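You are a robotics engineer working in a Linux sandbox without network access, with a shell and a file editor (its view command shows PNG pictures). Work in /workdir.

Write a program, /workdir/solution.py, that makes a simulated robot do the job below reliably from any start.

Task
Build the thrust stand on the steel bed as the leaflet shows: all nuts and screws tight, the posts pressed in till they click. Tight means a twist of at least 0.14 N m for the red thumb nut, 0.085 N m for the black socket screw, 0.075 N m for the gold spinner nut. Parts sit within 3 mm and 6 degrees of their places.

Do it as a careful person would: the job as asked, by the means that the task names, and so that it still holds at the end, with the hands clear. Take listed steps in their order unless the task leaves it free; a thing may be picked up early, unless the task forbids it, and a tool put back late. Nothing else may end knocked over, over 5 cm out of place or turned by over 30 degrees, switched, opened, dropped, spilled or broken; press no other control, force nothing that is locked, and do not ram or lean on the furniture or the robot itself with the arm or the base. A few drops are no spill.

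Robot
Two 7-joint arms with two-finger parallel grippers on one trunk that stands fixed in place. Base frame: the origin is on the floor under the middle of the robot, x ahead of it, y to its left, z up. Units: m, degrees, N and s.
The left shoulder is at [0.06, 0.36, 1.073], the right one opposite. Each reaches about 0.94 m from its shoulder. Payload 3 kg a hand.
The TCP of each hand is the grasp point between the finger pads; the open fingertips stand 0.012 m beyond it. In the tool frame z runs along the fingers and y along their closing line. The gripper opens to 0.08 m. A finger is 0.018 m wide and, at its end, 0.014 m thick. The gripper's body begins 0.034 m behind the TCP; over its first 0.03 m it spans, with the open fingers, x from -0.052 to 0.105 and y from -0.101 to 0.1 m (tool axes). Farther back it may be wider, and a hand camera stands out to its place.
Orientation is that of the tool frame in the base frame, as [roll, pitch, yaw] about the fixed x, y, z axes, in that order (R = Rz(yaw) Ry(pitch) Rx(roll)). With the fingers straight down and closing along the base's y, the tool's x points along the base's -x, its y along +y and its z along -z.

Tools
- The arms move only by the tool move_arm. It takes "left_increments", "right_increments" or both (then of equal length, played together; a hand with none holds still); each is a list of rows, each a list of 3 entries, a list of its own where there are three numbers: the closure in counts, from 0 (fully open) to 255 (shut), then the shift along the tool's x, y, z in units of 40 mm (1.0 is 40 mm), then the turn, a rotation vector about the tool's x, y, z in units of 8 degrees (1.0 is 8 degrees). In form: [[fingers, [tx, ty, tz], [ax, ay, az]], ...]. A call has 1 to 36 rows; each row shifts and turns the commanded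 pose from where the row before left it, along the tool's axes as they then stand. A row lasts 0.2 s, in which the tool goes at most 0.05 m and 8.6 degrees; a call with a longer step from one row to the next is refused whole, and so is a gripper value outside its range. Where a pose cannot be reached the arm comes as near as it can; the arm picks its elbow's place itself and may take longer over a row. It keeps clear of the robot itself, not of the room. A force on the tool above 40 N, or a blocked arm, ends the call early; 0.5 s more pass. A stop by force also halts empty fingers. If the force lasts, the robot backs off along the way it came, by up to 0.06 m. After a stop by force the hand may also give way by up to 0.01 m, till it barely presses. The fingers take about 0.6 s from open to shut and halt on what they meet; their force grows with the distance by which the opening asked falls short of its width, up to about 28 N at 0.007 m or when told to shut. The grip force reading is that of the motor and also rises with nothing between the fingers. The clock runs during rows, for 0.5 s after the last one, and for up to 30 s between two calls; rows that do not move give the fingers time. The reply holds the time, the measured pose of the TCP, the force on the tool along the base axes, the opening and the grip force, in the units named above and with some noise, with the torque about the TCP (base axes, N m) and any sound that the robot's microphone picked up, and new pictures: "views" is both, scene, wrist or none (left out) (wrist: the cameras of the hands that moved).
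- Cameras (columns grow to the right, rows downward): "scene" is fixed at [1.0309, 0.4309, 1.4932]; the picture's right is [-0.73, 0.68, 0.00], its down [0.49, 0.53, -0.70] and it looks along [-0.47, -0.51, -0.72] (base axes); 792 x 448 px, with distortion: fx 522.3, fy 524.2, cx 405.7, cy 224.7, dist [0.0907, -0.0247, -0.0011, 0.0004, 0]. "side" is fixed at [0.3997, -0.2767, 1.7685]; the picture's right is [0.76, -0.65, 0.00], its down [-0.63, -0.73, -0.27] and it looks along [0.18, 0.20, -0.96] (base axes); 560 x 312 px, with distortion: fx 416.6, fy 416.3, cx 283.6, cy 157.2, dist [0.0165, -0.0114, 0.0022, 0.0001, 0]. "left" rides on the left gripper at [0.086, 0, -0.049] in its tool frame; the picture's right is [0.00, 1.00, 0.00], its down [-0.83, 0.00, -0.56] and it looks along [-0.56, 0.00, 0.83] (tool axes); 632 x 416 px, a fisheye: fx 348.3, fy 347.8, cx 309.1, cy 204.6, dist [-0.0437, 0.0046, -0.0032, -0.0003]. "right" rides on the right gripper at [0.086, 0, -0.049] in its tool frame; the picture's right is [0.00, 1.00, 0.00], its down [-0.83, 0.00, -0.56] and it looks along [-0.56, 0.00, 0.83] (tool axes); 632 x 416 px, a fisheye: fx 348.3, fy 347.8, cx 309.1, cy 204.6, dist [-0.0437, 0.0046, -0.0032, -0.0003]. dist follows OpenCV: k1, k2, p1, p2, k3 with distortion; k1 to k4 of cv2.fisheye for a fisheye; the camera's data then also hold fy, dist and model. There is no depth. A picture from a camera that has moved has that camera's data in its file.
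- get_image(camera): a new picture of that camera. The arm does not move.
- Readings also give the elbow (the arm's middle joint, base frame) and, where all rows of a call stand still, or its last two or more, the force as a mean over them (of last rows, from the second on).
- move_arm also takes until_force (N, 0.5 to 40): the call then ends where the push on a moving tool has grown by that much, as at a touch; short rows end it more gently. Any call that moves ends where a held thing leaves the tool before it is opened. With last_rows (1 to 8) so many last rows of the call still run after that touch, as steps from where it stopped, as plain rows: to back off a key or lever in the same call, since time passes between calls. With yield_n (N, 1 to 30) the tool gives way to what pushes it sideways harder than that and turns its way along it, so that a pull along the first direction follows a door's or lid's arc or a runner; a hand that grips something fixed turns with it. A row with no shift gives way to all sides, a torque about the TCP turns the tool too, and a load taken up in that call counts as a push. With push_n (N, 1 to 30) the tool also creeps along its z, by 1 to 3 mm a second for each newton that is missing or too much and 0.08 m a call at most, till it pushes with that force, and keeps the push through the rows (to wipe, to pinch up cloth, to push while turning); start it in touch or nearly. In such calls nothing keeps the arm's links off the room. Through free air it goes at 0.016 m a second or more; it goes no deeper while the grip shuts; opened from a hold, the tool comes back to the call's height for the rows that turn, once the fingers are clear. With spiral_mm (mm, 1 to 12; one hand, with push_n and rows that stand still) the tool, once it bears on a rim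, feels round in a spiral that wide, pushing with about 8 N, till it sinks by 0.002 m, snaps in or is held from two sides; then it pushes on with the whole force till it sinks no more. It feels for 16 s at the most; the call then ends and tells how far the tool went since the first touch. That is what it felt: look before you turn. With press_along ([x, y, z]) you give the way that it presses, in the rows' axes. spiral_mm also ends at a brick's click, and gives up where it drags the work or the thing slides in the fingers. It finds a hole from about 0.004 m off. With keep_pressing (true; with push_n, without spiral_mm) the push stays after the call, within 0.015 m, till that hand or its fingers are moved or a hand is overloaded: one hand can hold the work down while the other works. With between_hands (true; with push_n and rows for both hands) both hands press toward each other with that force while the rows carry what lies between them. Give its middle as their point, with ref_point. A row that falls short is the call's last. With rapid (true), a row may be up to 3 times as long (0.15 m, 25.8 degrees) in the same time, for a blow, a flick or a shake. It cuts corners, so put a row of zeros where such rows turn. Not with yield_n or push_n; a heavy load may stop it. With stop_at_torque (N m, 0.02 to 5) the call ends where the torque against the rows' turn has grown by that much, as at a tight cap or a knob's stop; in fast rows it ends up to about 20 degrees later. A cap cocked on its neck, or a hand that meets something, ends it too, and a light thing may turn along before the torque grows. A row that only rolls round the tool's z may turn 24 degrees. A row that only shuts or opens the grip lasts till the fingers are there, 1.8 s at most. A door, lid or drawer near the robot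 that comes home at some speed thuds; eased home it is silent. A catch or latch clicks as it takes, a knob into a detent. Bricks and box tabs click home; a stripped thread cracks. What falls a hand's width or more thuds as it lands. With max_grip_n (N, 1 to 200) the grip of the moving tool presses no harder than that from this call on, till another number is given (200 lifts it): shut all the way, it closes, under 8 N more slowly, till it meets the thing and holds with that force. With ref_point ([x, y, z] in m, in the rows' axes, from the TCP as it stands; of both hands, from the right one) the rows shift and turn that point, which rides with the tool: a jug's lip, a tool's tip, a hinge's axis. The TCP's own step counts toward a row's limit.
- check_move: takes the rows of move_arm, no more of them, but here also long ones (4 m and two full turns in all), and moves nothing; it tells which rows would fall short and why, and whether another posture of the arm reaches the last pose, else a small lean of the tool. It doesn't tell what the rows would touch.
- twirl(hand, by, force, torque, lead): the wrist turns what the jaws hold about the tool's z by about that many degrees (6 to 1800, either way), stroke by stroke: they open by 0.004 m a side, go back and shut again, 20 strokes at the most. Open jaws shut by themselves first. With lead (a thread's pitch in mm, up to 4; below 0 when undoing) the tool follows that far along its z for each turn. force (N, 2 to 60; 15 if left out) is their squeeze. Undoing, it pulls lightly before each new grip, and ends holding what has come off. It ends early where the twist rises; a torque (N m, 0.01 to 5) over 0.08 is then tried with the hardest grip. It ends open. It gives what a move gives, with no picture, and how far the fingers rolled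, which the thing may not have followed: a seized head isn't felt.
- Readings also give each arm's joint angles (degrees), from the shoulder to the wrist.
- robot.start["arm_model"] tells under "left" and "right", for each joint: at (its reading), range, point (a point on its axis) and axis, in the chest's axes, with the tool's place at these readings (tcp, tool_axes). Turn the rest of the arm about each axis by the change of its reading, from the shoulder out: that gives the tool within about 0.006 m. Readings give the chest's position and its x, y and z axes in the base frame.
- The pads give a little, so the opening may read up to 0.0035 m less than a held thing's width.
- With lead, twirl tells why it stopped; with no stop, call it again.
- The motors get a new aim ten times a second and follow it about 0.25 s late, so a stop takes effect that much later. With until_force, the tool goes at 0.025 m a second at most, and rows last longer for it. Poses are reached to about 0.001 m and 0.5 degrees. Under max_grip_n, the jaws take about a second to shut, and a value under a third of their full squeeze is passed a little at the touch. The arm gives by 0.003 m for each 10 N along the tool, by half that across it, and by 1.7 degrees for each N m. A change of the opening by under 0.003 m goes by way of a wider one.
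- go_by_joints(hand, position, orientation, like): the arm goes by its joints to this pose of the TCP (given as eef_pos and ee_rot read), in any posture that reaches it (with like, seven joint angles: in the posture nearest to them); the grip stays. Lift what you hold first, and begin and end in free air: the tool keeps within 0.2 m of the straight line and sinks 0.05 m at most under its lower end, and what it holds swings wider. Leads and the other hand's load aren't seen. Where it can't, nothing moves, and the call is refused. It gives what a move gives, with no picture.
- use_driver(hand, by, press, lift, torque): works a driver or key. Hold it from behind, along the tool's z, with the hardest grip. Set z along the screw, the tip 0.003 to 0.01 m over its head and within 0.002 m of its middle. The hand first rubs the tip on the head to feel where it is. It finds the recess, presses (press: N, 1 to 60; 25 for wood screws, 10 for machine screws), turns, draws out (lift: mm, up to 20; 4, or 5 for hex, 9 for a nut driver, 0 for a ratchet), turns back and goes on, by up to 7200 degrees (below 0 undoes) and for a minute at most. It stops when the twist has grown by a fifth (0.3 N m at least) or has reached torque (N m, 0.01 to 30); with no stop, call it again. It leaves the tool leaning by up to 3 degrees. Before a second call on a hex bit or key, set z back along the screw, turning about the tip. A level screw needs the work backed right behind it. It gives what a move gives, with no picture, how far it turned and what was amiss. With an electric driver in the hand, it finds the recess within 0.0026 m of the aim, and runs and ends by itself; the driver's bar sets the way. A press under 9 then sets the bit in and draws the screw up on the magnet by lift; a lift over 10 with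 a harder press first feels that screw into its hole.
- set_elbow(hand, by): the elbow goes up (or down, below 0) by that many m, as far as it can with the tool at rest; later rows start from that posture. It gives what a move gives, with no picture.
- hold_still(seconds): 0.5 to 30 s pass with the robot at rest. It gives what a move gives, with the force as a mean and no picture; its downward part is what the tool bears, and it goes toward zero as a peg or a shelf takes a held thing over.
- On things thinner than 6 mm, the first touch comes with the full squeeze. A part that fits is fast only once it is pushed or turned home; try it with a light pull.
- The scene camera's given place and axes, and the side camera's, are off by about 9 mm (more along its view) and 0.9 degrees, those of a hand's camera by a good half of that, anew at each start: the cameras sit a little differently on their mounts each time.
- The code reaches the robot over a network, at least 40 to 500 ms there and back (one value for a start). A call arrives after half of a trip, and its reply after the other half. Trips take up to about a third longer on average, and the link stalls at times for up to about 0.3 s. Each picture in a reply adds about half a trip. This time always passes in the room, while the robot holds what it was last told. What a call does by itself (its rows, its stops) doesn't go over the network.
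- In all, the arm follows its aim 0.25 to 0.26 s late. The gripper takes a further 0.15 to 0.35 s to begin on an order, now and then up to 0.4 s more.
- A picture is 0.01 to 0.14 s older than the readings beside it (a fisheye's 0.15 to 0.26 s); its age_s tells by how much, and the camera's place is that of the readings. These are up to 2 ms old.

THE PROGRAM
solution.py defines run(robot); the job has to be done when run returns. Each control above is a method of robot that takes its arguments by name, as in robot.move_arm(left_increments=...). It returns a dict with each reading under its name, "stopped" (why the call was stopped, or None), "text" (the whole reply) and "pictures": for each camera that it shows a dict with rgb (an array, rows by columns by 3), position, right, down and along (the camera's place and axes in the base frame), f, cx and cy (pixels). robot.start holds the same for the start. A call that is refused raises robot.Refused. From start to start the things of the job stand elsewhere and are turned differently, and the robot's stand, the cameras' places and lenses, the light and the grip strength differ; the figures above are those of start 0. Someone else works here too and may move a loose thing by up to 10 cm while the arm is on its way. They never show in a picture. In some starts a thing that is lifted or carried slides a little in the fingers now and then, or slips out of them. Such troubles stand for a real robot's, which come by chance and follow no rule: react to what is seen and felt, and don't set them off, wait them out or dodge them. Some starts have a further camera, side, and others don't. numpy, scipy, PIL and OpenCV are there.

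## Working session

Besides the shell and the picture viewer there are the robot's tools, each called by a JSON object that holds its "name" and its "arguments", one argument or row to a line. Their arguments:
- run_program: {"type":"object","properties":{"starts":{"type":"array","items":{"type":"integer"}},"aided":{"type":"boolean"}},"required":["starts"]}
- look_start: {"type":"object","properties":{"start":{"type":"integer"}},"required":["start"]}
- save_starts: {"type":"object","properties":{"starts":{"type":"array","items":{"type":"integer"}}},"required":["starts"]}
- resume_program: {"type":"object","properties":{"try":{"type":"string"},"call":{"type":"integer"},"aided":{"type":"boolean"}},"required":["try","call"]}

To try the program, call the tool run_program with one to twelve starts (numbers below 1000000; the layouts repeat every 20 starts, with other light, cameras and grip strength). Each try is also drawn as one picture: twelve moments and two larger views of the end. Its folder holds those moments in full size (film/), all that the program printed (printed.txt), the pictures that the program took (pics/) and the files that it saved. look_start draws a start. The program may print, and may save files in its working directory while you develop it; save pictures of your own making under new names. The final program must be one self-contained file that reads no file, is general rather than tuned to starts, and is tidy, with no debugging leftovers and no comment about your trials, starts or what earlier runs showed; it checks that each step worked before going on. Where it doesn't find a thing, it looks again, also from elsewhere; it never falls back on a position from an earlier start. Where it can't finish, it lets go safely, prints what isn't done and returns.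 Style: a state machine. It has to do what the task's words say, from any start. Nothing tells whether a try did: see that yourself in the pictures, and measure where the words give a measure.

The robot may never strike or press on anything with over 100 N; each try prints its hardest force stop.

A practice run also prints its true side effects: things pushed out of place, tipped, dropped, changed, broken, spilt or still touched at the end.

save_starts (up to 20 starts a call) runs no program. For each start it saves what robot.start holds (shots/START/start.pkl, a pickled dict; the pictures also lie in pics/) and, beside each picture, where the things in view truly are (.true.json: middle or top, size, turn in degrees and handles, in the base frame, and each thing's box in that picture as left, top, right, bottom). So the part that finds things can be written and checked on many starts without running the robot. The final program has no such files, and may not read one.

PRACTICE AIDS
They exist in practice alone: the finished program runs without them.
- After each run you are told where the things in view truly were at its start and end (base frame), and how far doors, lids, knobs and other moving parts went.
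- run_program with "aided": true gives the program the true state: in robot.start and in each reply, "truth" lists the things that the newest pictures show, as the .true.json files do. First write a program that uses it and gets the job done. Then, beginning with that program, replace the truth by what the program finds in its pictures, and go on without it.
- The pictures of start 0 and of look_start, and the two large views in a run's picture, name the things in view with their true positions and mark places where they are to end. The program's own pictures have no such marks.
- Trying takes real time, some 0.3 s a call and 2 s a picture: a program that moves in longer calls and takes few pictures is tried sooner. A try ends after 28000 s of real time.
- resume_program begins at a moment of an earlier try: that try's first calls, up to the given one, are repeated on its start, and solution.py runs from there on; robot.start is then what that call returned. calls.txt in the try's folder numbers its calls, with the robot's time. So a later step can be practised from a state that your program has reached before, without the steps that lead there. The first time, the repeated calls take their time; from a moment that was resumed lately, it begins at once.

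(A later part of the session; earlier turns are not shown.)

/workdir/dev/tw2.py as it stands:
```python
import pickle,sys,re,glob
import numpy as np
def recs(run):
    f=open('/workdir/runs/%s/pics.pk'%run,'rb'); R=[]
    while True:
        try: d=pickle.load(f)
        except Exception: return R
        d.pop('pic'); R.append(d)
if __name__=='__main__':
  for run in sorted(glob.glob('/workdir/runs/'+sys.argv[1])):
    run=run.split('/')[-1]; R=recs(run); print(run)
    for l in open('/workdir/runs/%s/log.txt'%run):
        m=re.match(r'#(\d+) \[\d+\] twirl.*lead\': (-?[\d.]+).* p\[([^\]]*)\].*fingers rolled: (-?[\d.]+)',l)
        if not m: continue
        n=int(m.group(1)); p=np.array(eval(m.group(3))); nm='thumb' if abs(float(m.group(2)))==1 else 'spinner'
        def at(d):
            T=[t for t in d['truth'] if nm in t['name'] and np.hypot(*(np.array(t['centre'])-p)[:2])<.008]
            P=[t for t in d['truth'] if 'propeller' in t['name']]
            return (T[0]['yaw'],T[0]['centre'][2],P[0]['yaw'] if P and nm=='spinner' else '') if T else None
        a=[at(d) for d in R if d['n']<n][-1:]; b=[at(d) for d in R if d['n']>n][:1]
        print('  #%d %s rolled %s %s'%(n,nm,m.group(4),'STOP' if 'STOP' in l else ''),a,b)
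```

```bash
cd /workdir/dev; cat p3_vision.py
```

```text
# --------------------------------------------------------------------------
# Pictures
# --------------------------------------------------------------------------

def ramp(value, low, high):
    return np.clip((value - low) / (high - low), 0, 1)


def likeness(paint, rgb):
    """How well colours (0 to 255) agree with a paint, from 0 to 1."""
    colours = np.asarray(rgb, np.float32).reshape(-1, 1, 3)
    hue, saturation, value = cv2.cvtColor(colours, cv2.COLOR_RGB2HSV).reshape(-1, 3).T

    colourful = saturation * value / (value + 8)

    def tinted(middle, width, least):
        near = ramp(np.abs(wrap(hue - middle)), width + 8, width)
        return near * ramp(colourful, least - 0.12, least)

    agreement = {
        "black": lambda: ramp(value, 65, 38) * ramp(colourful, 0.42, 0.26),
        "silver": lambda: ramp(colourful, 0.35, 0.2) * ramp(value, 14, 30),
        "white": lambda: ramp(colourful, 0.3, 0.2) * ramp(value, 35, 65),
        "red": lambda: tinted(1, 7, 0.5),
        "rose": lambda: tinted(1, 10, 0.26),
        "orange": lambda: tinted(16, 12, 0.55),
        "wood": lambda: tinted(33, 12, 0.35),
        "brass": lambda: tinted(58, 22, 0.45) * ramp(saturation + hue / 150, 0.82, 0.94),
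        "green": lambda: tinted(132, 30, 0.26),
        "steel": lambda: tinted(212, 18, 0.35),
        "blue": lambda: tinted(222, 14, 0.62),
        "pink": lambda: tinted(332, 18, 0.45),
    }[paint]()
    return agreement.reshape(np.shape(rgb)[:-1])


def contrast(step, mean):
    """A colour step relative to the colour about it, with brightness played
    down so that shadows count for little."""
    size = np.linalg.norm(mean, axis=-1, keepdims=True) + 1e-6
    shade = (step * mean).sum(-1, keepdims=True) * mean / size ** 2
    return (step - 0.6 * shade) / (size + 34)


def saturate(strength):
    return strength ** 4 / (strength ** 4 + 0.04 ** 4)


def edge_field(image):
    """Edges as complex numbers: size from 0 to 1, angle twice that of the normal."""
    mean = cv2.GaussianBlur(image, (0, 0), 2.0)
    across = contrast(cv2.Sobel(image, -1, 1, 0, scale=0.25), mean)
    down = contrast(cv2.Sobel(image, -1, 0, 1, scale=0.25), mean)
    field = ((across + 1j * down) ** 2).sum(-1)
    return (field / (np.abs(field) + 0.05 ** 2)).astype(np.complex64)


class View:
    """A picture of a hand's fisheye camera. The mount, shared by all views of
    that camera, tells how the camera really sits relative to its given pose."""

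    def __init__(self, picture, mount, tool, opening):
        self.focus = np.array([picture["f"], picture["fy"]])
        self.middle = np.array([picture["cx"], picture["cy"]])
        self.rgb = np.asarray(picture["rgb"], np.float32)
        self.rgb = np.maximum(self.rgb - 0.88 * self._haze(), 0)
        self.lens = np.append(np.array(picture["dist"], float)[::-1], 1.0)
        self.given = shift(*picture["position"])
        axes = np.array([picture["right"], picture["down"], picture["along"]]).T
        self.given[:3, :3] = Rotation.from_matrix(axes).as_matrix()
        self.mount, self.tool = mount, tool
        self.fingers = fingers(opening)

    def _haze(self):
        """The grey that the lens lays over the whole picture, read from its darkest spots."""
        pixels = np.moveaxis(np.indices(self.rgb.shape[1::-1]), 0, -1).swapaxes(0, 1)
        smooth = cv2.GaussianBlur(self.rgb, (0, 0), 1.5)
        return np.float32(np.percentile(smooth[self.holds(pixels)].min(-1), 0.3))

    @property
    def pose(self):
        return self.given @ self.mount

    def project(self, points):
        pose = self.pose
        seen = (points - pose[:3, 3]) @ pose[:3, :3]
        off_axis = np.hypot(seen[..., 0], seen[..., 1]) + 1e-12
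        angle = np.arctan2(off_axis, seen[..., 2])
        bent = angle * np.polyval(self.lens, np.minimum(angle, 1.3) ** 2)
        return seen[..., :2] * (bent / off_axis)[..., None] * self.focus + self.middle

    def holds(self, pixels, border=4):
        inside = (pixels > border) & (pixels < np.array(self.rgb.shape[1::-1]) - 1 - border)
        return inside.all(-1) & (np.linalg.norm((pixels - self.middle) / self.focus, axis=-1) < 1.0)

    def colours(self, pixels):
        return sample(self.rgb, pixels)

    def clear_of_fingers(self, pixels):
        clear = np.ones(self.rgb.shape[:2], np.float32)
        for corners in apply(self.tool, self.fingers.corners).reshape(-1, 8, 3):
            cv2.fillConvexPoly(clear, cv2.convexHull(self.project(corners).astype(np.int32)), 0)
        return sample(cv2.erode(clear, np.ones((15, 15))), pixels)

    def sees(self, points, blockers):
        """Which points are in the picture, and hidden neither by the fingers
        nor by the blockers, which are (shape, pose) pairs."""
        seen = self.holds(self.project(points))
        eye = self.pose[:3, 3]
        for shape, pose in [(self.fingers, self.tool)] + list(blockers):
            back = inverse(pose)
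            local, local_eye = apply(back, points), apply(back, eye)
            miss = np.cross(unit(local - local_eye), shape.centre - local_eye)
            near = np.flatnonzero(seen & (np.linalg.norm(miss, axis=1) < shape.radius))
            if len(near):
                seen[near] = ~shape.shades(local[near], local_eye)
        return seen


def sample(image, pixels):
    return cv2.remap(image, pixels.astype(np.float32), None, cv2.INTER_LINEAR,
                     borderMode=cv2.BORDER_REPLICATE)


# --------------------------------------------------------------------------
# Fitting a shape to pictures
# --------------------------------------------------------------------------

def twist_pose(twist):
    pose = shift(*twist[:3])
    pose[:3, :3] = Rotation.from_rotvec(twist[3:]).as_matrix()
    return pose


def pose_twist(pose):
    return np.append(pose[:3, 3], Rotation.from_matrix(pose[:3, :3]).as_rotvec())


def spread(x=0.0, y=0.0, z=0.0, roll=0.0, pitch=0.0, yaw=0.0):
    """Uncertainty of a pose, from millimetres and degrees."""
    return np.append(np.array([x, y, z]) * MM, np.radians([roll, pitch, yaw])) + 1e-7


class Outline:
    """The edge points of a shape that a view shows."""

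    def __init__(self, shape, pose, view, blockers=(), marks_only=False):
        to_eye = unit(apply(inverse(pose), view.pose[:3, 3]) - shape.points)
        facing = (shape.faces * to_eye[:, None]).sum(-1)
        rim = facing[:, 0] * facing[:, 1] < 0
        crease = shape.sharp & (facing.min(1) > 0.15)
        chosen = np.flatnonzero(crease & shape.marked if marks_only else rim | crease)
        chosen = chosen[view.sees(apply(pose, shape.points[chosen]), [(shape, pose), *blockers])]
        self.view = view
        self.local, self.along = shape.points[chosen], shape.along[chosen]
        self.weights = np.where(rim | shape.marked, 1.0, 0.4)[chosen]
        self.place(pose)

    def place(self, pose):
        self.points = apply(pose, self.local)
        self.pixels = self.view.project(self.points)
        nudged = self.view.project(self.points[:, None] + 1e-5 * np.eye(3))
        self.slopes = (nudged - self.pixels[:, None]) / 1e-5
        self.tangents = unit(((self.along @ pose[:3, :3].T)[..., None] * self.slopes).sum(1))
        self.normals = self.tangents[:, ::-1] * [1, -1]

    def motion(self, frame):
        """Pixel motion (points, 6, 2) for a small twist of the shape in a frame."""
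        slopes = self.slopes.swapaxes(1, 2)
        turning = np.cross((self.points - frame[:3, 3])[:, None], slopes)
        return np.concatenate([slopes @ frame[:3, :3], turning @ frame[:3, :3]], -1).swapaxes(1, 2)

    def match(self, reach):
        """Offset, along each normal, of the best edge within about so many
        pixels, and how clear that edge is."""
        steps = np.arange(-2 * reach - 1.5, 2 * reach + 1.51, 0.5)
        line = self.pixels[:, None] + steps[:, None] * self.normals[:, None]
        image = self.view.rgb
        colours = sum(sample(image, line + side * self.tangents[:, None]) for side in (-1, 0, 1)) / 3
        strength = np.linalg.norm(contrast(colours[:, 4:] - colours[:, :-4],
                                           colours.mean(1, keepdims=True)), axis=-1)
        before, here, after = strength[:, :-2], strength[:, 1:-1], strength[:, 2:]
        peak = (here >= before) & (here > after)
        offsets = steps[3:-3] + 0.25 * (before - after) / np.minimum(before + after - 2 * here, -1e-9)
        merit = np.where(peak, np.sqrt(here) * saturate(here) * np.exp(-0.5 * (offsets / reach) ** 2), 0)
        best = np.arange(len(merit)), merit.argmax(1)
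        return np.where(peak[best], offsets[best], 0), np.where(peak[best], saturate(here[best]), 0)


def outlines(shape, pose, views, blockers, marks_only=False):
    found = [Outline(shape, pose, view, blockers, marks_only) for view in views]
    return [outline for outline in found if len(outline.points) >= 8]


def search(shape, pose, views, frame, span, blockers=()):
    """The best pose on a grid of twists, within a span about the given one."""
    lines = outlines(shape, pose, views, blockers)
    if not lines:
        return pose
    motions = [line.motion(frame) for line in lines]
    pixels = span * np.linalg.norm(np.vstack(motions), axis=-1).mean(0)
    for stride in np.arange(1.5, 12, 0.25):
        halves = np.round(pixels / stride).astype(int)
        if np.prod(2 * halves + 1) < 6000:
            break
    axes = [np.linspace(-1, 1, 2 * half + 1) * width * (half > 0) for half, width in zip(halves, span)]
    twists = np.stack(np.meshgrid(*axes, indexing="ij"), -1).reshape(-1, 6)
    total, count = np.zeros(len(twists)), 0
    for line, motion in zip(lines, motions):
        field = edge_field(line.view.rgb)
        field = cv2.GaussianBlur(np.dstack([field.real, field.imag]), (0, 0), stride / 2)
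        few = slice(None, None, len(motion) // 120 + 1)
        found = sample(field, line.pixels[few, None] + twists @ motion[few])
        angles = 2 * np.arctan2(line.normals[few, 1], line.normals[few, 0])
        wanted = np.stack([np.cos(angles), np.sin(angles)], -1)[:, None]
        total += line.weights[few] @ np.maximum((found * wanted).sum(-1), 0)
        count += line.weights[few].sum()
    best = twists[np.argmax(total / count * (1 - 0.08 * ((twists / span) ** 2).sum(1)))]
    return frame @ twist_pose(best) @ inverse(frame) @ pose


def refine(shape, pose, views, frame, doubt, blockers=(), reaches=(3, 2, 1.5, 1, 1),
           marks_only=False, mount_doubt=None):
    """Moves the pose, and with mount_doubt also the views' mount, till the
    shape's edges lie on those in the pictures."""
    mount = views[0].mount
    stiffness = np.append(doubt, spread() if mount_doubt is None else mount_doubt) ** -2.0
    twist, start = np.zeros(6), inverse(frame) @ pose
    for index, reach in enumerate(reaches):
        if index % 3 == 0:
            lines = outlines(shape, pose, views, blockers, marks_only)
        if not lines:
            break
        rows, offsets, weights = [], [], []
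        for line in lines:
            line.place(pose)
            offset, clearness = line.match(reach)
            motion = np.hstack([line.motion(frame @ shift(*twist[:3])), -line.motion(line.view.pose)])
            rows.append((motion * line.normals[:, None]).sum(-1))
            offsets.append(offset)
            weights.append(clearness * line.weights)
        rows, offsets, weights = np.vstack(rows), np.hstack(offsets), np.hstack(weights)
        drift = np.append(twist, 0 * twist if mount_doubt is None else pose_twist(mount))
        step = np.zeros(12)
        for _ in range(4):
            trust = 0.5 * weights / (1 + ((offsets - rows @ step) / (0.5 * reach)) ** 2) ** 2
            step = np.linalg.solve(rows.T * trust @ rows + np.diag(stiffness),
                                   rows.T @ (trust * offsets) - stiffness * drift)
        twist += step[:6]
        pose = frame @ twist_pose(twist) @ start
        if mount_doubt is not None:
            mount[:] = mount @ twist_pose(step[6:])
    return pose


def agreement(shape, pose, views, blockers=()):
    """The share of the shape's edges, and of its worst paint, that the views bear out."""
    hits, edges, painted = 0.0, 0.0, {}
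    for line in outlines(shape, pose, views, blockers):
        offsets, clearness = line.match(1.0)
        hits += line.weights @ (clearness * np.exp(-0.5 * (offsets / 0.9) ** 2))
        edges += line.weights.sum()
        to_eye = unit(apply(inverse(pose), line.view.pose[:3, 3]) - shape.skin)
        chosen = np.flatnonzero(((shape.skin_normals * to_eye).sum(1) > 0.3) & (shape.paints != ""))
        chosen = chosen[line.view.sees(apply(pose, shape.skin[chosen]), [(shape, pose), *blockers])]
        for paint in set(shape.paints[chosen]):
            pixels = line.view.project(apply(pose, shape.skin[chosen[shape.paints[chosen] == paint]]))
            painted.setdefault(paint, []).extend(likeness(paint, line.view.colours(pixels[None])[0]))
    shares = [np.mean(spots) for spots in painted.values() if len(spots) >= 6]
    return hits / max(edges, 12), float(min(shares, default=1.0))


def share_in_sight(shape, pose, views, blockers):
    """How much of the shape's outline the blockers leave to be seen."""
    seen, whole = (sum(len(line.points) for line in outlines(shape, pose, views, others))
                   for others in (blockers, ()))
    return seen / max(whole, 1)


def nearest_views(point, views, count=3):
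    showing = [view for view in views if view.sees(point[None], ())[0]]
    return sorted(showing, key=lambda view: np.linalg.norm(view.pose[:3, 3] - point))[:count]


# --------------------------------------------------------------------------
# Searching the bench
# --------------------------------------------------------------------------

class TopView:
    """Several views laid over each other in one level plane; rows run along y."""

    def __init__(self, views, area, height, step):
        self.step = step
        self.xs, self.ys = (np.arange(low, high, step) for low, high in area)
        grid = np.stack(np.broadcast_arrays(self.xs[None], self.ys[:, None], height), -1)
        self.layers, self.weights = [], []
        for view in views:
            pixels = view.project(grid)
            rise = view.pose[2, 3] - height
            sharpness = (rise / np.linalg.norm(grid - view.pose[:3, 3], axis=-1)) ** 6 / rise ** 2
            smooth = cv2.GaussianBlur(view.rgb, (0, 0), 0.35 * step * view.focus[0] / rise)
            self.layers.append(sample(smooth, pixels))
            self.weights.append(sharpness * view.holds(pixels) * view.clear_of_fingers(pixels))
        self.weights = (self.weights / (np.sum(self.weights, 0) + 1e-3)).astype(np.float32)

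    def blend(self, measure):
        return sum(weight * measure(layer) for layer, weight in zip(self.layers, self.weights))

    def paint(self, name):
        return self.blend(lambda layer: likeness(name, layer)).astype(np.float32)


def resting(shape, roll=0.0, pitch=0.0):
    """Pose of a shape that lies, so turned, on the plane z = 0 with its middle over the origin."""
    pose = turn("y", pitch) @ turn("x", roll)
    x, y, _ = apply(pose, shape.centre)
    return shift(-x, -y, -apply(pose, shape.corners)[:, 2].min()) @ pose


def likely_spots(shape, rest, level, yaws, views, area, count):
    """Poses (the rest pose, shifted and turned) that make the shape's outline at
    a level, and its main paint, agree best with the views."""
    step = float(np.clip(shape.radius / 28, 1.5 * MM, 5 * MM))
    margin = shape.radius + 15 * MM
    top = TopView(views, [(low - margin, high + margin) for low, high in area], level, step)
    above = apply(inverse(rest), [0, 0, 10.0])
    facing = shape.faces @ unit(above)
    points, skin = apply(rest, shape.points), apply(rest, shape.skin)
    shown = ((facing.max(1) > 0.01) & (shape.sharp | (facing.min(1) <= 0.01))
             & (np.abs(points[:, 2] - level) < 9 * MM) & ~shape.shades(shape.points, above))
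    names, counts = np.unique(shape.paints[shape.paints != ""], return_counts=True)
    paint = names[counts.argmax()] if len(names) else None
    painted = (shape.paints == paint) & (np.abs(skin[:, 2] - level) < 25 * MM) & ~shape.shades(shape.skin, above)
    edges = cv2.GaussianBlur(top.blend(edge_field).view(np.float32).reshape(len(top.ys), -1, 2), (0, 0), 0.7)
    maps = [edges[..., 0], edges[..., 1]] + ([top.paint(paint)] if painted.any() else [])
    half = int(np.linalg.norm(skin[:, :2], axis=1).max() / step) + 6

    def stamp(spots, values, yaw):
        kernel = np.zeros((2 * half + 1, 2 * half + 1), np.float32)
        columns, rows = (np.round(apply(turn("z", yaw), spots)[:, :2] / step).astype(int) + half).T
        np.add.at(kernel, (rows, columns), values)
        return kernel

    best, best_yaw = np.full(maps[0].shape, -1.0), np.zeros(maps[0].shape)
    for yaw in yaws:
        along = shape.along[shown] @ (turn("z", yaw) @ rest)[:2, :3].T
        wanted = -(along[:, 0] + 1j * along[:, 1]) ** 2 / max(shown.sum(), 1)
        kernels = [stamp(points[shown], wanted.real, yaw), stamp(points[shown], wanted.imag, yaw)]
        inside, whole = stamp(skin[painted], 1, yaw) > 0, np.uint8(stamp(skin, 1, yaw) > 0)
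        around = cv2.dilate(whole, np.ones((9, 9))) - cv2.dilate(whole, np.ones((5, 5)))
        kernels.append(np.float32(0.5 * inside / max(inside.sum(), 1) - 0.4 * around / around.sum()))
        response = sum(cv2.filter2D(image, -1, kernel, borderType=cv2.BORDER_CONSTANT)
                       for image, kernel in zip(maps, kernels))
        best_yaw[response > best] = yaw
        best = np.maximum(best, response)
    within_x, within_y = ((low <= line) & (line <= high) for line, (low, high) in zip((top.xs, top.ys), area))
    rows, columns = np.nonzero((best >= cv2.dilate(best, np.ones((9, 9)))) & within_x & within_y[:, None])
    order = np.argsort(-best[rows, columns])[:count]
    return [flat(top.xs[column], top.ys[row], 0, best_yaw[row, column]) @ rest
            for row, column in zip(rows[order], columns[order])]


def upright_frame(shape, pose):
    return shift(*apply(pose, shape.centre))


def merit(shape, pose, views, blockers=()):
    edges, paint = agreement(shape, pose, views, blockers)
    return edges * (0.4 + 0.6 * min(1.0, paint / 0.5))


def settle_on(kind, pose, views, blockers, span_mm):
    """Fits a thing that lies at a known height near the given pose; gives its merit and pose."""
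    shape = kind.shape
    turns = kind.period > 0 or 30 < lean_of(pose) < 150
    span_degrees = min(12.0, math.degrees(span_mm * MM / shape.radius)) * turns
    pose = search(shape, pose, views, upright_frame(shape, pose),
                  spread(span_mm, span_mm, yaw=span_degrees), blockers)
    pose = refine(shape, pose, views, upright_frame(shape, pose), spread(3, 3, yaw=5 * turns), blockers)
    return merit(shape, pose, views, blockers), pose


def fit_within(shape, pose, views, blockers, pivot, span, doubt):
    """Searches and refines a pose, turning the shape about a point of its own."""
    pose = search(shape, pose, views, shift(*apply(pose, pivot)), span, blockers)
    pose = refine(shape, pose, views, shift(*apply(pose, pivot)), doubt, blockers)
    return merit(shape, pose, views, blockers), pose


def fit_in_fingers(shape, pose, view, contact):
    """Fits a held thing, which may have slid down or swung between the pads."""
    line = view.tool[:3, 1]
    frame = shift(*apply(view.tool, contact))
    frame[:3, :3] = np.stack([unit(np.cross(line, UP)), line, unit(UP - line[2] * line)], 1)
    steady = refine(shape, pose, [view], frame, spread(0.5, 0.3, 0.7, 0.3, 0.7, 0.5))
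    fits = [(merit(shape, steady, [view]) + 0.06, steady)]
    for slide in (0, 7, 14, 21):
        slid = frame @ shift(z=-slide * MM) @ inverse(frame) @ pose
        slid = search(shape, slid, [view], frame, spread(2.5, 0, 4, 0, min(12, 0.25 / shape.radius)))
        slid = refine(shape, slid, [view], frame, spread(1, 0.3, 2, 0.3, 3, 0.5))
        fits.append((merit(shape, slid, [view]) - 0.002 * slide, slid))
    return best_of(fits)


def best_of(fits):
    return max(fits, key=lambda fit: fit[0], default=(0.0, None))
```

```bash
cd /workdir/dev; python3 tw2.py '014*' | cut -c1-220; cat lg.sh
```

```text
014_start11
  #126 thumb rolled 990.0  [(-12.0, 0.797, '')] [(88.0, 0.794, '')]
  #139 thumb rolled 950.0  [(88.0, 0.794, '')] [(-143.0, 0.792, '')]
  #150 thumb rolled 258.0 STOP [(-143.0, 0.792, '')] [(-42.0, 0.791, '')]
  #159 thumb rolled 2.0 STOP [(-42.0, 0.791, '')] [(-44.0, 0.791, '')]
  #197 thumb rolled 1030.0  [(-76.0, 0.797, '')] [(-25.0, 0.794, '')]
  #209 thumb rolled 940.0  [(-25.0, 0.794, '')] [(124.0, 0.792, '')]
  #222 thumb rolled 224.0 STOP [(124.0, 0.792, '')] [(-99.0, 0.791, '')]
  #234 thumb rolled 170.0 STOP [(-99.0, 0.791, '')] [(-94.0, 0.791, '')]
  #431 spinner rolled 1060.0  [(111.0, 0.871, -87.0)] [(137.0, 0.832, -87.0)]
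  #441 spinner rolled 892.0 STOP [(137.0, 0.832, -87.0)] [(-54.0, 0.83, -88.0)]
  #452 spinner rolled 2.0 STOP [(-54.0, 0.83, -88.0)] [(-57.0, 0.83, -88.0)]
014_start13
  #322 thumb rolled 990.0  [(75.0, 0.797, '')] [(166.0, 0.794, '')]
  #335 thumb rolled 950.0  [(166.0, 0.794, '')] [(-65.0, 0.792, '')]
  #345 thumb rolled 234.0 STOP [(-65.0, 0.792, '')] [(61.0, 0.791, '')]
  #356 thumb rolled 569.0  [(61.0, 0.791, '')] [(58.0, 0.791, '')]
  #367 thumb rolled 123.0 STOP [(58.0, 0.791, '')] [(57.0, 0.791, '')]
  #377 thumb rolled 230.0 STOP [(57.0, 0.791, '')] [(55.0, 0.791, '')]
  #409 thumb rolled 1000.0  [(69.0, 0.797, '')] [(155.0, 0.794, '')]
  #422 thumb rolled 940.0  [(155.0, 0.794, '')] [(-59.0, 0.792, '')]
  #435 thumb rolled 249.0 STOP [(-59.0, 0.792, '')] [(50.0, 0.791, '')]
  #448 thumb rolled 201.0 STOP [(50.0, 0.791, '')] [(55.0, 0.791, '')]
  #698 spinner rolled 1090.0  [(32.0, 0.869, -88.0)] [(22.0, 0.832, -88.0)]
  #711 spinner rolled 892.0 STOP [(22.0, 0.832, -88.0)] [(-149.0, 0.83, -88.0)]
  #722 spinner rolled -300.0  [(-149.0, 0.83, -88.0)] [(-149.0, 0.83, -88.0)]
  #723 spinner rolled 249.0 STOP [(-149.0, 0.83, -88.0)] [(-149.0, 0.83, -88.0)]
014_start17
  #137 thumb rolled 1040.0  [(106.0, 0.797, '')] [(145.0, 0.794, '')]
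  #149 thumb rolled 940.0  [(145.0, 0.794, '')] [(-71.0, 0.791, '')]
  #162 thumb rolled 173.0 STOP [(-71.0, 0.791, '')] [(79.0, 0.791, '')]
  #175 thumb rolled 2.0 STOP [(79.0, 0.791, '')] [(77.0, 0.791, '')]
  #215 thumb rolled 960.0  [(71.0, 0.797, '')] [(-170.0, 0.794, '')]
  #228 thumb rolled 950.0  [(-170.0, 0.794, '')] [(-36.0, 0.792, '')]
  #241 thumb rolled 310.0 STOP [(-36.0, 0.792, '')] [(8.0, 0.791, '')]
  #252 thumb rolled 664.0 STOP [(8.0, 0.791, '')] [(3.0, 0.791, '')]
014_start4
  #160 thumb rolled 1000.0  [(90.0, 0.797, '')] [(170.0, 0.794, '')]
  #172 thumb rolled 940.0  [(170.0, 0.794, '')] [(-42.0, 0.792, '')]
  #181 thumb rolled 224.0 STOP [(-42.0, 0.792, '')] [(77.0, 0.791, '')]
  #188 thumb rolled 63.0 STOP [(77.0, 0.791, '')] [(72.0, 0.791, '')]
  #222 thumb rolled 1130.0  [(124.0, 0.797, '')] [(83.0, 0.794, '')]
  #232 thumb rolled 930.0  [(83.0, 0.794, '')] [(-122.0, 0.791, '')]
  #243 thumb rolled 111.0 STOP [(-122.0, 0.791, '')] [(106.0, 0.791, '')]
  #254 thumb rolled 1.0 STOP [(106.0, 0.791, '')] [(102.0, 0.791, '')]
  #470 spinner rolled 940.0  [(112.0, 0.869, -88.0)] [(-105.0, 0.833, -88.0)]
  #483 spinner rolled 930.0  [(-105.0, 0.833, -88.0)] [(44.0, 0.83, -88.0)]
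  #496 spinner rolled 111.0 STOP [(44.0, 0.83, -88.0)] [(-68.0, 0.83, -88.0)]
  #507 spinner rolled 1.0 STOP [(-68.0, 0.83, -88.0)] [(-68.0, 0.83, -88.0)]
  #519 spinner rolled 0.0 STOP [(-68.0, 0.83, -88.0)] [(-68.0, 0.83, -88.0)]
#!/bin/bash
# compact log view: lg.sh RUN_startS from to width
sed -n "${2:-1},${3:-\$}p" /workdir/runs/$1/log.txt | sed -e "s/'right_increments': //; s/'left_increments': /L /; s/'hand': 'right', //; s/'position.*'like': [^]]*]//; s/move_arm //; s/the commanded pose is now the measured one//; s/'//g; s/, /,/g; s/press_along: \[[^]]*\]//; s/ \[[0-9]*\] / /; s/; the commanded pose now lies[^|]*//; s/the force on the tool changed by as much as was asked/TOUCH/g; s/ (right hand)//g; s/STOP stopped in row [0-9]*: \(.\{20\}\)[^|]*stopped in row/STOP/" | { if [ -z "$Q" ]; then sed -e 's/ q\[[^]]*\]//; s/ M\[[^]]*\]//'; else cat; fi; } | cut -c1-${4:-420}
```

```bash
cd /workdir/dev; grep -h twirl ../runs/014_start13/log.txt ../runs/014_start17/log.txt ../runs/014_start4/log.txt | sed -e "s/'//g; s/ q\[[^]]*\]//; s/hand: right, //; s/force: 30, //" | cut -c1-520 | sed -n '3,6p;10,14p;17,18p;21,22p;25,26p'
```

```text
#345 [1015] twirl {by: 1800, lead: 1.0, torque: 0.2} t922.5 p[0.5878, -0.0928, 0.7997] r[179.9, 0.1, -135.1] F[0.5, -0.3, -0.4] M[-0.01, -0.01, 0.02] w0.0308 gf0.0 STOP the twist at the wrist rose to the torque asked for fingers rolled: 234.0 | strokes: 4 | stopped: the twist at the wrist rose to the torque asked for
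#356 [1112] twirl {by: 1800, lead: 1.0, torque: 0.2} t1006.8 p[0.586, -0.0931, 0.7997] r[-179.5, 0.4, -164.8] F[-1.3, 0.2, -0.5] M[0.03, -0.02, 0.0] w0.0299 gf0.1  fingers rolled: 569.0 | strokes: 9
#367 [1159] twirl {by: 1800, lead: 1.0, torque: 0.2} t1055.7 p[0.5866, -0.0928, 0.799] r[-180.0, -0.2, -111.7] F[0.5, 0.0, -0.3] M[0.01, 0.0, 0.03] w0.0300 gf0.1 STOP the twist at the wrist rose to the torque asked for fingers rolled: 123.0 | strokes: 5 | stopped: the twist at the wrist rose to the torque asked for
#377 [1208] twirl {by: 1800, lead: 1.0, torque: 0.2} t1105.4 p[0.5867, -0.0926, 0.799] r[-180.0, 0.1, -171.6] F[0.3, -0.2, 0.3] M[0.01, -0.04, 0.01] w0.0310 gf0.0 STOP the twist at the wrist rose to the torque asked for fingers rolled: 230.0 | strokes: 6 | stopped: the twist at the wrist rose to the torque asked for
#448 [1542] twirl {by: 1800, lead: 1.0, torque: 0.2} t1389.3 p[0.5841, -0.0465, 0.7984] r[179.9, 0.3, -110.1] F[-0.2, -0.1, 0.1] M[0.0, 0.0, 0.01] w0.0308 gf0.1 STOP the twist at the wrist rose to the torque asked for fingers rolled: 201.0 | strokes: 4 | stopped: the twist at the wrist rose to the torque asked for
#698 [3507] twirl {by: 1800, lead: 0.8, torque: 0.12} t2454.1 p[0.5867, -0.174, 0.8356] r[179.9, 0.0, 64.7] F[0.5, -0.2, -0.1] M[-0.02, -0.04, 0.01] w0.0249 gf0.1  fingers rolled: 1090.0 | strokes: 7
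#711 [3623] twirl {by: 1800, lead: 0.8, torque: 0.12} t2540.2 p[0.5867, -0.1749, 0.8351] r[179.5, -0.4, 161.8] F[-0.1, -0.4, -0.1] M[0.0, 0.0, 0.01] w0.0252 gf0.0 STOP the twist at the wrist rose to the torque asked for fingers rolled: 892.0 | strokes: 7 | stopped: the twist at the wrist rose to the torque asked for
#722 [3682] twirl {by: -300, lead: -0.8, torque: 0.24} t2578.8 p[0.5863, -0.1747, 0.8366] r[179.8, 0.3, -74.7] F[0.0, -0.2, -0.9] M[0.02, 0.01, 0.0] w0.0249 gf0.0  fingers rolled: -300.0 | strokes: 3
#723 [3730] twirl {by: 1800, lead: 0.8, torque: 0.12} t2604.7 p[0.5861, -0.1744, 0.8363] r[179.8, 0.0, -105.2] F[0.4, -0.5, -0.1] M[0.03, -0.01, -0.01] w0.0243 gf0.1 STOP the twist at the wrist rose to the torque asked for fingers rolled: 249.0 | strokes: 4 | stopped: the twist at the wrist rose to the torque asked for
#162 [557] twirl {by: 1800, lead: 1.0, torque: 0.2} t440.0 p[0.5878, -0.1435, 0.7993] r[179.8, 0.3, 123.4] F[1.8, -0.3, 0.2] M[-0.02, 0.0, -0.01] w0.0307 gf0.1 STOP the twist at the wrist rose to the torque asked for fingers rolled: 173.0 | strokes: 3 | stopped: the twist at the wrist rose to the torque asked for
#175 [587] twirl {by: 1800, lead: 1.0, torque: 0.2} t467.6 p[0.5874, -0.1428, 0.7985] r[-179.8, 0.1, 118.5] F[0.5, 0.6, -0.3] M[0.02, -0.01, -0.01] w0.0310 gf0.1 STOP the twist at the wrist rose to the torque asked for fingers rolled: 2.0 | strokes: 2 | stopped: the twist at the wrist rose to the torque asked for
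#241 [885] twirl {by: 1800, lead: 1.0, torque: 0.2} t710.9 p[0.5867, -0.0959, 0.8] r[-179.9, -0.8, -158.2] F[-1.0, -0.3, 0.1] M[0.03, -0.02, -0.04] w0.0308 gf0.1 STOP the twist at the wrist rose to the torque asked for fingers rolled: 310.0 | strokes: 4 | stopped: the twist at the wrist rose to the torque asked for
#252 [970] twirl {by: 1800, lead: 1.0, torque: 0.2} t784.2 p[0.5854, -0.0962, 0.7989] r[180.0, 0.3, -135.7] F[-0.2, -0.2, 0.1] M[-0.01, -0.02, 0.02] w0.0310 gf0.1 STOP the twist at the wrist rose to the torque asked for fingers rolled: 664.0 | strokes: 7 | stopped: the twist at the wrist rose to the torque asked for
#181 [641] twirl {by: 1800, lead: 1.0, torque: 0.2} t509.6 p[0.6871, -0.1926, 0.7991] r[-179.9, 0.2, -147.8] F[0.1, 0.2, 0.7] M[-0.02, 0.0, 0.0] w0.0307 gf0.0 STOP the twist at the wrist rose to the torque asked for fingers rolled: 224.0 | strokes: 4 | stopped: the twist at the wrist rose to the torque asked for
#188 [670] twirl {by: 1800, lead: 1.0, torque: 0.2} t534.0 p[0.686, -0.1921, 0.7982] r[180.0, 0.2, 145.2] F[-0.2, -0.3, 1.0] M[0.0, -0.03, 0.03] w0.0299 gf0.0 STOP the twist at the wrist rose to the torque asked for fingers rolled: 63.0 | strokes: 3 | stopped: the twist at the wrist rose to the torque asked for
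```

```bash
cd /workdir/dev; cat hs.sh; ./hs.sh '01[1-4]*' | cut -c1-260
```

```text
#!/bin/bash
# sounds of runs
for d in /workdir/runs/$1; do echo $(basename $d); python3 - $d <<'P'
import re,sys
st={}
for l in open(sys.argv[1]+'/out.txt'):
    m=re.match(r'#(\d+) t\d+ cpu\d+ (\w+) (.*) sb',l)
    if m: st[int(m.group(1))]=m.group(2)+' '+m.group(3)
for l in open(sys.argv[1]+'/log.txt'):
    m=re.search(r'heard: ([^|\n]*)',l)
    if m:
        n=int(re.match(r'#(\d+)',l).group(1)); s=st[max(k for k in st if k<n)]
        kind='spiral' if 'spiral_mm' in l else 'push' if 'push_n' in l else 'guard' if 'until_force' in l else l.split()[2]
        print('  #%d %s %s p%s: %s'%(n,s,kind,re.search(r' p(\[[^\]]*\])',l).group(1).replace(' ',''),m.group(1)))
P
done
011_start11
011_start111
011_start31
011_start51
011_start71
011_start91
012_start1
012_start11
012_start2
012_start3
013_start0
013_start10
013_start13
013_start17
013_start18
013_start5
  #275 RECOVER thumb nut move_arm p[0.5931,-0.0866,0.9137]: thud 
013_start6
013_start9
014_start11
  #481 SET_IN post spiral p[0.5369,-0.2546,0.7928]: snap 
  #504 SET_IN post push p[0.6051,-0.1357,0.7923]: snap
  #531 SET_IN post spiral p[0.4691,-0.1361,0.7934]: snap 
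  #554 SET_IN guard ring guard p[0.5007,-0.1138,0.828]: pop, pop 
  #555 SET_IN guard ring guard p[0.5003,-0.1132,0.819]: pop 
  #557 SET_IN guard ring push p[0.5006,-0.114,0.819]: snap, snap
  #568 PRESS guard ring guard p[0.6059,-0.1349,0.8345]: pop 
  #578 PRESS guard ring guard p[0.469,-0.1357,0.8345]: snap 
  #588 PRESS guard ring guard p[0.5372,-0.2539,0.8345]: snap 
014_start13
  #750 SET_IN post spiral p[0.587,-0.2522,0.7938]: snap 
  #782 SET_IN post push p[0.6558,-0.1314,0.8009]: snap
  #794 PRESS post move_arm p[0.6524,-0.1355,0.8601]: pop
  #807 PRESS post guard p[0.6548,-0.134,0.8305]: snap 
  #852 SET_IN post spiral p[0.5179,-0.1356,0.793]: snap 
  #875 SET_IN guard ring push p[0.5511,-0.1128,0.8204]: pop
  #886 PRESS guard ring guard p[0.6545,-0.1344,0.8343]: snap 
  #887 PRESS guard ring guard p[0.655,-0.1343,0.8343]: pop 
  #906 PRESS guard ring guard p[0.5877,-0.253,0.8345]: snap 
014_start17
014_start4
  #536 SET_IN post guard p[0.6922,-0.357,0.8273]: snap 
  #538 RECOVER post move_arm p[0.6911,-0.3547,0.8769]: pop
  #555 SET_IN post push p[0.6924,-0.3568,0.8273]: snap
  #580 SET_IN post guard p[0.7558,-0.2345,0.7932]: snap 
  #609 SET_IN post spiral p[0.6199,-0.2359,0.7922]: snap 
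  #633 SET_IN guard ring guard p[0.6516,-0.2131,0.8208]: pop 
  #634 SET_IN guard ring guard p[0.6519,-0.213,0.8208]: pop, pop 
  #635 SET_IN guard ring push p[0.652,-0.2131,0.8208]: snap
  #646 PRESS guard ring guard p[0.7567,-0.235,0.8343]: snap 
  #662 PRESS guard ring guard p[0.6885,-0.3535,0.8346]: snap Traceback (most recent call last):
  File "<stdin>", line 9, in <module>
ValueError: max() iterable argument is empty
Traceback (most recent call last):
  File "<stdin>", line 9, in <module>
ValueError: max() iterable argument is empty
Traceback (most recent call last):
  File "<stdin>", line 9, in <module>
ValueError: max() iterable argument is empty
Traceback (most recent call last):
  File "<stdin>", line 9, in <module>
ValueError: max() iterable argument is empty
Traceback (most recent call last):
  File "<stdin>", line 9, in <module>
ValueError: max() iterable argument is empty
Traceback (most recent call last):
  File "<stdin>", line 9, in <module>
ValueError: max() iterable argument is empty
```

```bash
cd /workdir/dev; Q=1 ./lg.sh 014_start11 548 572 330 | sed -e 's/ q\[[^]]*\]//'; echo; Q=1 ./lg.sh 014_start13 870 890 330| sed -e 's/ q\[[^]]*\]//'; echo;  Q=1 ./lg.sh 014_start4 630 638 330| sed -e 's/ q\[[^]]*\]//'
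```

```text
#548 {1 rows g255,views: wrist} t1686.8 p[0.4983,-0.1148,0.8659] r[179.9,-0.4,-150.1] F[0.5,0.1,-1.1] M[-0.03,-0.02,0.0] w0.0032 gf34.5  
#549 {1 rows g255} t1688.0 p[0.5007,-0.115,0.8659] r[179.9,-0.4,-150.1] F[0.0,-0.6,-0.3] M[0.01,0.05,-0.02] w0.0032 gf33.7  
#550 {9 rows g255,until_force: 3.0} t1690.4 p[0.5023,-0.1152,0.834] r[179.9,-0.3,-150.1] F[0.6,-0.1,-0.2] M[0.0,0.04,0.0] w0.0032 gf33.7  
#551 {1 rows g255} t1691.3 p[0.5014,-0.1141,0.833] r[-179.7,-0.7,-149.6] F[0.2,0.2,-0.4] M[0.0,0.03,0.01] w0.0032 gf34.2  
#552 {1 rows g255} t1692.1 p[0.5013,-0.1135,0.8338] r[179.9,-0.4,-149.9] F[0.1,-0.6,-1.1] M[0.06,0.03,0.05] w0.0032 gf34.2  
#553 {1 rows g255} t1692.9 p[0.5014,-0.1137,0.8339] r[-180.0,-0.5,-149.9] F[0.5,0.0,-0.9] M[0.02,0.03,0.03] w0.0032 gf33.6  
#554 {9 rows g255,until_force: 3.0} t1694.5 p[0.5007,-0.1138,0.828] r[-180.0,-0.5,-149.9] F[-0.2,-0.1,0.3] M[-0.03,-0.02,-0.04] w0.0032 gf33.6 STOP stopped in row 5: TOUCH| stopped in row 5: TOUCH; the commanded pose now lies on the rows line,as far along as the tool got
#555 {6 rows g255,until_force: 3.0} t1696.4 p[0.5003,-0.1132,0.819] r[-179.9,-0.4,-149.9] F[0.0,-0.4,0.2] M[0.01,-0.04,-0.02] w0.0032 gf33.9 STOP stopped in row 6: TOUCH| stopped in row 6: TOUCH; the commanded pose now lies on the rows line,as far along as the tool got
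#556 {2 rows g255,until_force: 3.0} t1697.6 p[0.5004,-0.1141,0.8191] r[-179.9,-0.4,-149.9] F[1.1,0.1,0.0] M[0.02,-0.09,-0.01] w0.0032 gf33.8 STOP stopped in row 2: TOUCH
#557 {4 rows g255,push_n: 9,} t1699.0 p[0.5006,-0.114,0.819] r[-179.8,-0.5,-149.9] F[-3.1,-1.9,10.3] M[-0.13,0.0,-0.01] w0.0032 gf34.0  heard: snap,snap
#558 {1 rows g190} t1701.0 p[0.5005,-0.1141,0.8191] r[-179.9,-0.3,-149.9] F[0.5,-0.3,0.1] M[-0.03,0.02,-0.02] w0.0199 gf0.0  
#559 {4 rows g190} t1702.4 p[0.5012,-0.1141,0.8753] r[-179.9,-0.3,-149.9] F[-0.1,-0.4,-0.2] M[0.05,-0.02,0.03] w0.0199 gf0.0  
#560 {1 rows g190,views: wrist} t1703.2 p[0.5011,-0.1141,0.8752] r[-179.9,-0.3,-149.9] F[0.2,-0.1,0.1] M[0.02,0.01,0.0] w0.0199 gf0.1  
#561 {7 rows g255} t1705.9 p[0.6044,-0.1355,0.8573] r[-179.9,-0.5,-149.9] F[-0.9,0.7,0.5] M[-0.03,-0.02,-0.03] w0.0000 gf24.8  
#562 {2 rows g255,until_force: 3.0} t1706.9 p[0.6049,-0.1351,0.8636] r[-179.9,-0.4,-149.9] F[0.4,0.4,-0.1] M[0.01,0.0,0.01] w0.0000 gf24.8  
#563 {1 rows g255} t1707.7 p[0.6057,-0.1355,0.8647] r[179.7,-0.1,-149.9] F[0.5,0.7,-0.3] M[-0.01,-0.02,0.01] w0.0000 gf25.3  
#564 {1 rows g255} t1708.5 p[0.6049,-0.1354,0.8645] r[-180.0,0.2,-149.9] F[0.6,-0.7,0.0] M[-0.03,0.01,-0.02] w0.0000 gf25.4  
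#565 {1 rows g255} t1709.3 p[0.605,-0.1354,0.8646] r[-180.0,0.3,-149.9] F[-0.3,0.2,-0.8] M[0.01,0.02,-0.01] w0.0000 gf25.4  
#566 {1 rows g255} t1710.1 p[0.6059,-0.1353,0.8644] r[-179.9,-0.5,-150.4] F[0.0,0.0,0.7] M[-0.02,-0.02,0.0] w0.0000 gf24.8  
#567 {7 rows g255,until_force: 3.0} t1712.1 p[0.6056,-0.1352,0.8396] r[-179.9,-0.5,-150.4] F[0.4,0.2,-0.7] M[0.0,-0.05,0.01] w0.0000 gf25.5  
#568 {25 rows g255,until_force: 11.25} t1715.2 p[0.6059,-0.1349,0.8345] r[-179.9,-0.4,-150.4] F[0.1,-0.6,-0.3] M[-0.02,0.02,0.02] w0.0000 gf25.0 STOP stopped in row 13: TOUCH| stopped in row 13: TOUCH; the commanded pose now lies on the rows line,as far along as the tool got
#569 {19 rows g255,until_force: 11.25} t1716.9 p[0.606,-0.1348,0.8345] r[-179.9,-0.4,-150.4] F[0.3,-0.1,-0.3] M[0.06,-0.03,0.01] w0.0000 gf25.7 STOP stopped in row 6: TOUCH
#570 {2 rows g255} t1717.9 p[0.6052,-0.1346,0.8637] r[-179.9,-0.4,-150.4] F[0.5,0.7,-0.3] M[0.03,0.01,0.05] w0.0000 gf25.3  
#571 {8 rows g255} t1720.1 p[0.4692,-0.1371,0.8594] r[-179.8,-0.1,-149.9] F[-0.2,0.4,-0.5] M[0.02,0.0,-0.01] w0.0000 gf25.2  
#572 {2 rows g255,until_force: 3.0} t1721.0 p[0.4689,-0.1366,0.8649] r[-179.9,-0.1,-149.9] F[-0.4,-0.2,0.4] M[0.02,0.04,0.01] w0.0000 gf24.7  

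#870 {1 rows g255} t2862.2 p[0.5469,-0.1112,0.868] r[-179.7,-0.3,-149.6] F[1.2,0.7,-0.1] M[0.01,-0.02,-0.01] w0.0038 gf22.9  
#871 {8 rows g255,until_force: 3.0} t2864.6 p[0.5482,-0.1124,0.8367] r[-179.7,-0.2,-149.6] F[-0.1,-0.2,-0.3] M[0.02,-0.01,-0.02] w0.0038 gf23.3  
#872 {1 rows g255} t2865.6 p[0.5503,-0.1126,0.8356] r[-179.8,-0.4,-149.1] F[0.9,0.2,-0.1] M[-0.01,0.03,0.03] w0.0038 gf23.3  
#873 {9 rows g255,until_force: 3.0} t2868.3 p[0.5508,-0.1129,0.8206] r[-179.8,-0.3,-149.2] F[0.8,-0.9,0.1] M[0.02,-0.02,-0.04] w0.0038 gf23.0 STOP stopped in row 9: TOUCH
#874 {2 rows g255,until_force: 3.0} t2869.6 p[0.5509,-0.1129,0.8206] r[-179.7,-0.3,-149.2] F[0.7,0.4,0.0] M[0.0,-0.03,-0.03] w0.0038 gf23.1 STOP stopped in row 2: TOUCH
#875 {4 rows g255,push_n: 9,} t2871.2 p[0.5511,-0.1128,0.8204] r[-179.6,-0.5,-149.2] F[-3.4,-1.3,7.4] M[-0.06,0.02,0.0] w0.0038 gf22.3  heard: pop
#876 {1 rows g190} t2872.8 p[0.551,-0.1129,0.8205] r[-179.8,-0.4,-149.2] F[-0.5,-0.8,-0.1] M[0.02,0.03,0.0] w0.0202 gf0.1  
#877 {4 rows g190} t2874.5 p[0.5522,-0.1129,0.877] r[-179.8,-0.4,-149.2] F[0.5,0.2,-0.2] M[0.01,-0.01,-0.02] w0.0202 gf0.0  
#878 {1 rows g190,views: wrist} t2875.5 p[0.5517,-0.113,0.8773] r[-179.8,-0.4,-149.2] F[0.6,-0.3,-0.1] M[-0.02,0.0,0.02] w0.0202 gf0.0  
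#879 {7 rows g255} t2878.4 p[0.6538,-0.1322,0.8581] r[179.9,-0.3,-149.6] F[0.0,0.0,-0.5] M[-0.01,0.02,0.02] w0.0000 gf16.2  
#880 {2 rows g255,until_force: 3.0} t2879.7 p[0.6534,-0.1318,0.8641] r[179.9,-0.2,-149.6] F[-0.2,-0.5,0.3] M[-0.01,-0.01,0.03] w0.0000 gf16.3  
#881 {1 rows g255} t2880.7 p[0.6551,-0.1345,0.863] r[179.9,-0.2,-150.1] F[0.4,-0.5,0.2] M[-0.06,0.0,0.0] w0.0000 gf16.2  
#882 {1 rows g255} t2881.7 p[0.6543,-0.1341,0.8653] r[-179.7,0.1,-150.1] F[-0.5,-0.4,-0.5] M[0.01,0.04,0.02] w0.0000 gf16.2  
#883 {1 rows g255} t2882.7 p[0.6545,-0.1334,0.8636] r[179.7,0.1,-150.1] F[-0.3,-0.5,-0.7] M[0.02,0.0,0.03] w0.0000 gf17.0  
#884 {1 rows g255} t2883.7 p[0.6543,-0.1336,0.864] r[179.8,0.1,-150.1] F[-0.2,0.2,-0.1] M[0.0,0.0,0.0] w0.0000 gf16.4  
#885 {7 rows g255,until_force: 3.0} t2885.9 p[0.6538,-0.1354,0.84] r[179.8,0.1,-150.1] F[0.3,-0.1,-0.6] M[0.0,-0.01,-0.01] w0.0000 gf16.8  
#886 {25 rows g255,until_force: 11.25} t2889.5 p[0.6545,-0.1344,0.8343] r[179.8,0.1,-150.1] F[0.1,0.1,1.1] M[0.0,-0.01,-0.03] w0.0000 gf16.4 STOP stopped in row 13: TOUCH| stopped in row 13: TOUCH; the commanded pose now lies on the rows line,as far along as the tool got
#887 {18 rows g255,until_force: 11.25} t2891.6 p[0.655,-0.1343,0.8343] r[179.8,0.1,-150.1] F[0.3,0.3,0.8] M[0.03,-0.02,0.01] w0.0000 gf16.5 STOP stopped in row 7: TOUCH| stopped in row 7: TOUCH; the commanded pose now lies on the rows line,as far along as the tool got
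#888 {2 rows g255} t2892.8 p[0.6546,-0.1354,0.8637] r[-180.0,0.0,-150.1] F[0.6,-0.5,0.6] M[0.05,0.0,-0.03] w0.0000 gf16.6  
#889 {8 rows g255} t2895.2 p[0.5168,-0.1332,0.8597] r[-179.8,0.0,-150.1] F[-0.5,-0.2,-0.1] M[0.01,0.06,-0.01] w0.0000 gf16.1  
#890 {2 rows g255,until_force: 3.0} t2896.4 p[0.5169,-0.1344,0.8641] r[-179.9,0.0,-150.1] F[-0.7,0.7,0.0] M[0.02,-0.03,0.0] w0.0000 gf16.1  

#630 {1 rows g255} t1880.9 p[0.6506,-0.2134,0.8357] r[179.7,0.0,-150.2] F[0.1,-0.3,0.8] M[0.03,0.01,-0.01] w0.0032 gf39.6  
#631 {1 rows g255} t1881.7 p[0.6513,-0.2126,0.8356] r[-179.8,0.1,-149.7] F[0.3,0.0,-0.6] M[0.02,0.0,-0.05] w0.0032 gf40.1  
#632 {1 rows g255} t1882.5 p[0.6514,-0.2126,0.8355] r[-179.7,-0.4,-150.2] F[-0.8,0.3,-0.4] M[0.04,0.0,0.01] w0.0032 gf39.8  
#633 {9 rows g255,until_force: 3.0} t1885.1 p[0.6516,-0.2131,0.8208] r[-179.6,-0.2,-150.1] F[-0.1,-0.1,0.9] M[0.0,0.01,0.05] w0.0032 gf40.0 STOP stopped in row 9: TOUCH| stopped in row 9: TOUCH; the commanded pose now lies on the rows line,as far along as the tool got
#634 {1 rows g255,until_force: 3.0} t1886.1 p[0.6519,-0.213,0.8208] r[-180.0,0.0,-150.1] F[-0.2,0.0,-0.6] M[0.02,0.03,-0.01] w0.0032 gf39.7 STOP stopped in row 1: TOUCH| stopped in row 1: TOUCH; the commanded pose now lies on the rows line,as far along as the tool got
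#635 {4 rows g255,push_n: 9,} t1887.5 p[0.652,-0.2131,0.8208] r[-179.8,-0.1,-150.0] F[-3.2,-1.1,8.3] M[-0.14,0.08,0.01] w0.0032 gf40.2  heard: snap
#636 {1 rows g190} t1889.3 p[0.652,-0.2132,0.8208] r[180.0,0.0,-150.0] F[0.3,-0.6,-0.9] M[0.03,0.03,-0.03] w0.0200 gf0.1  
#637 {4 rows g190} t1890.7 p[0.6511,-0.2137,0.877] r[-179.8,-0.4,-150.0] F[0.3,-0.4,-0.7] M[-0.02,-0.01,0.0] w0.0200 gf0.1  
#638 {1 rows g190,views: wrist} t1891.4 p[0.6512,-0.2137,0.8771] r[-179.8,-0.4,-150.0] F[0.7,0.7,0.7] M[-0.01,-0.01,-0.04] w0.0200 gf0.0  
```

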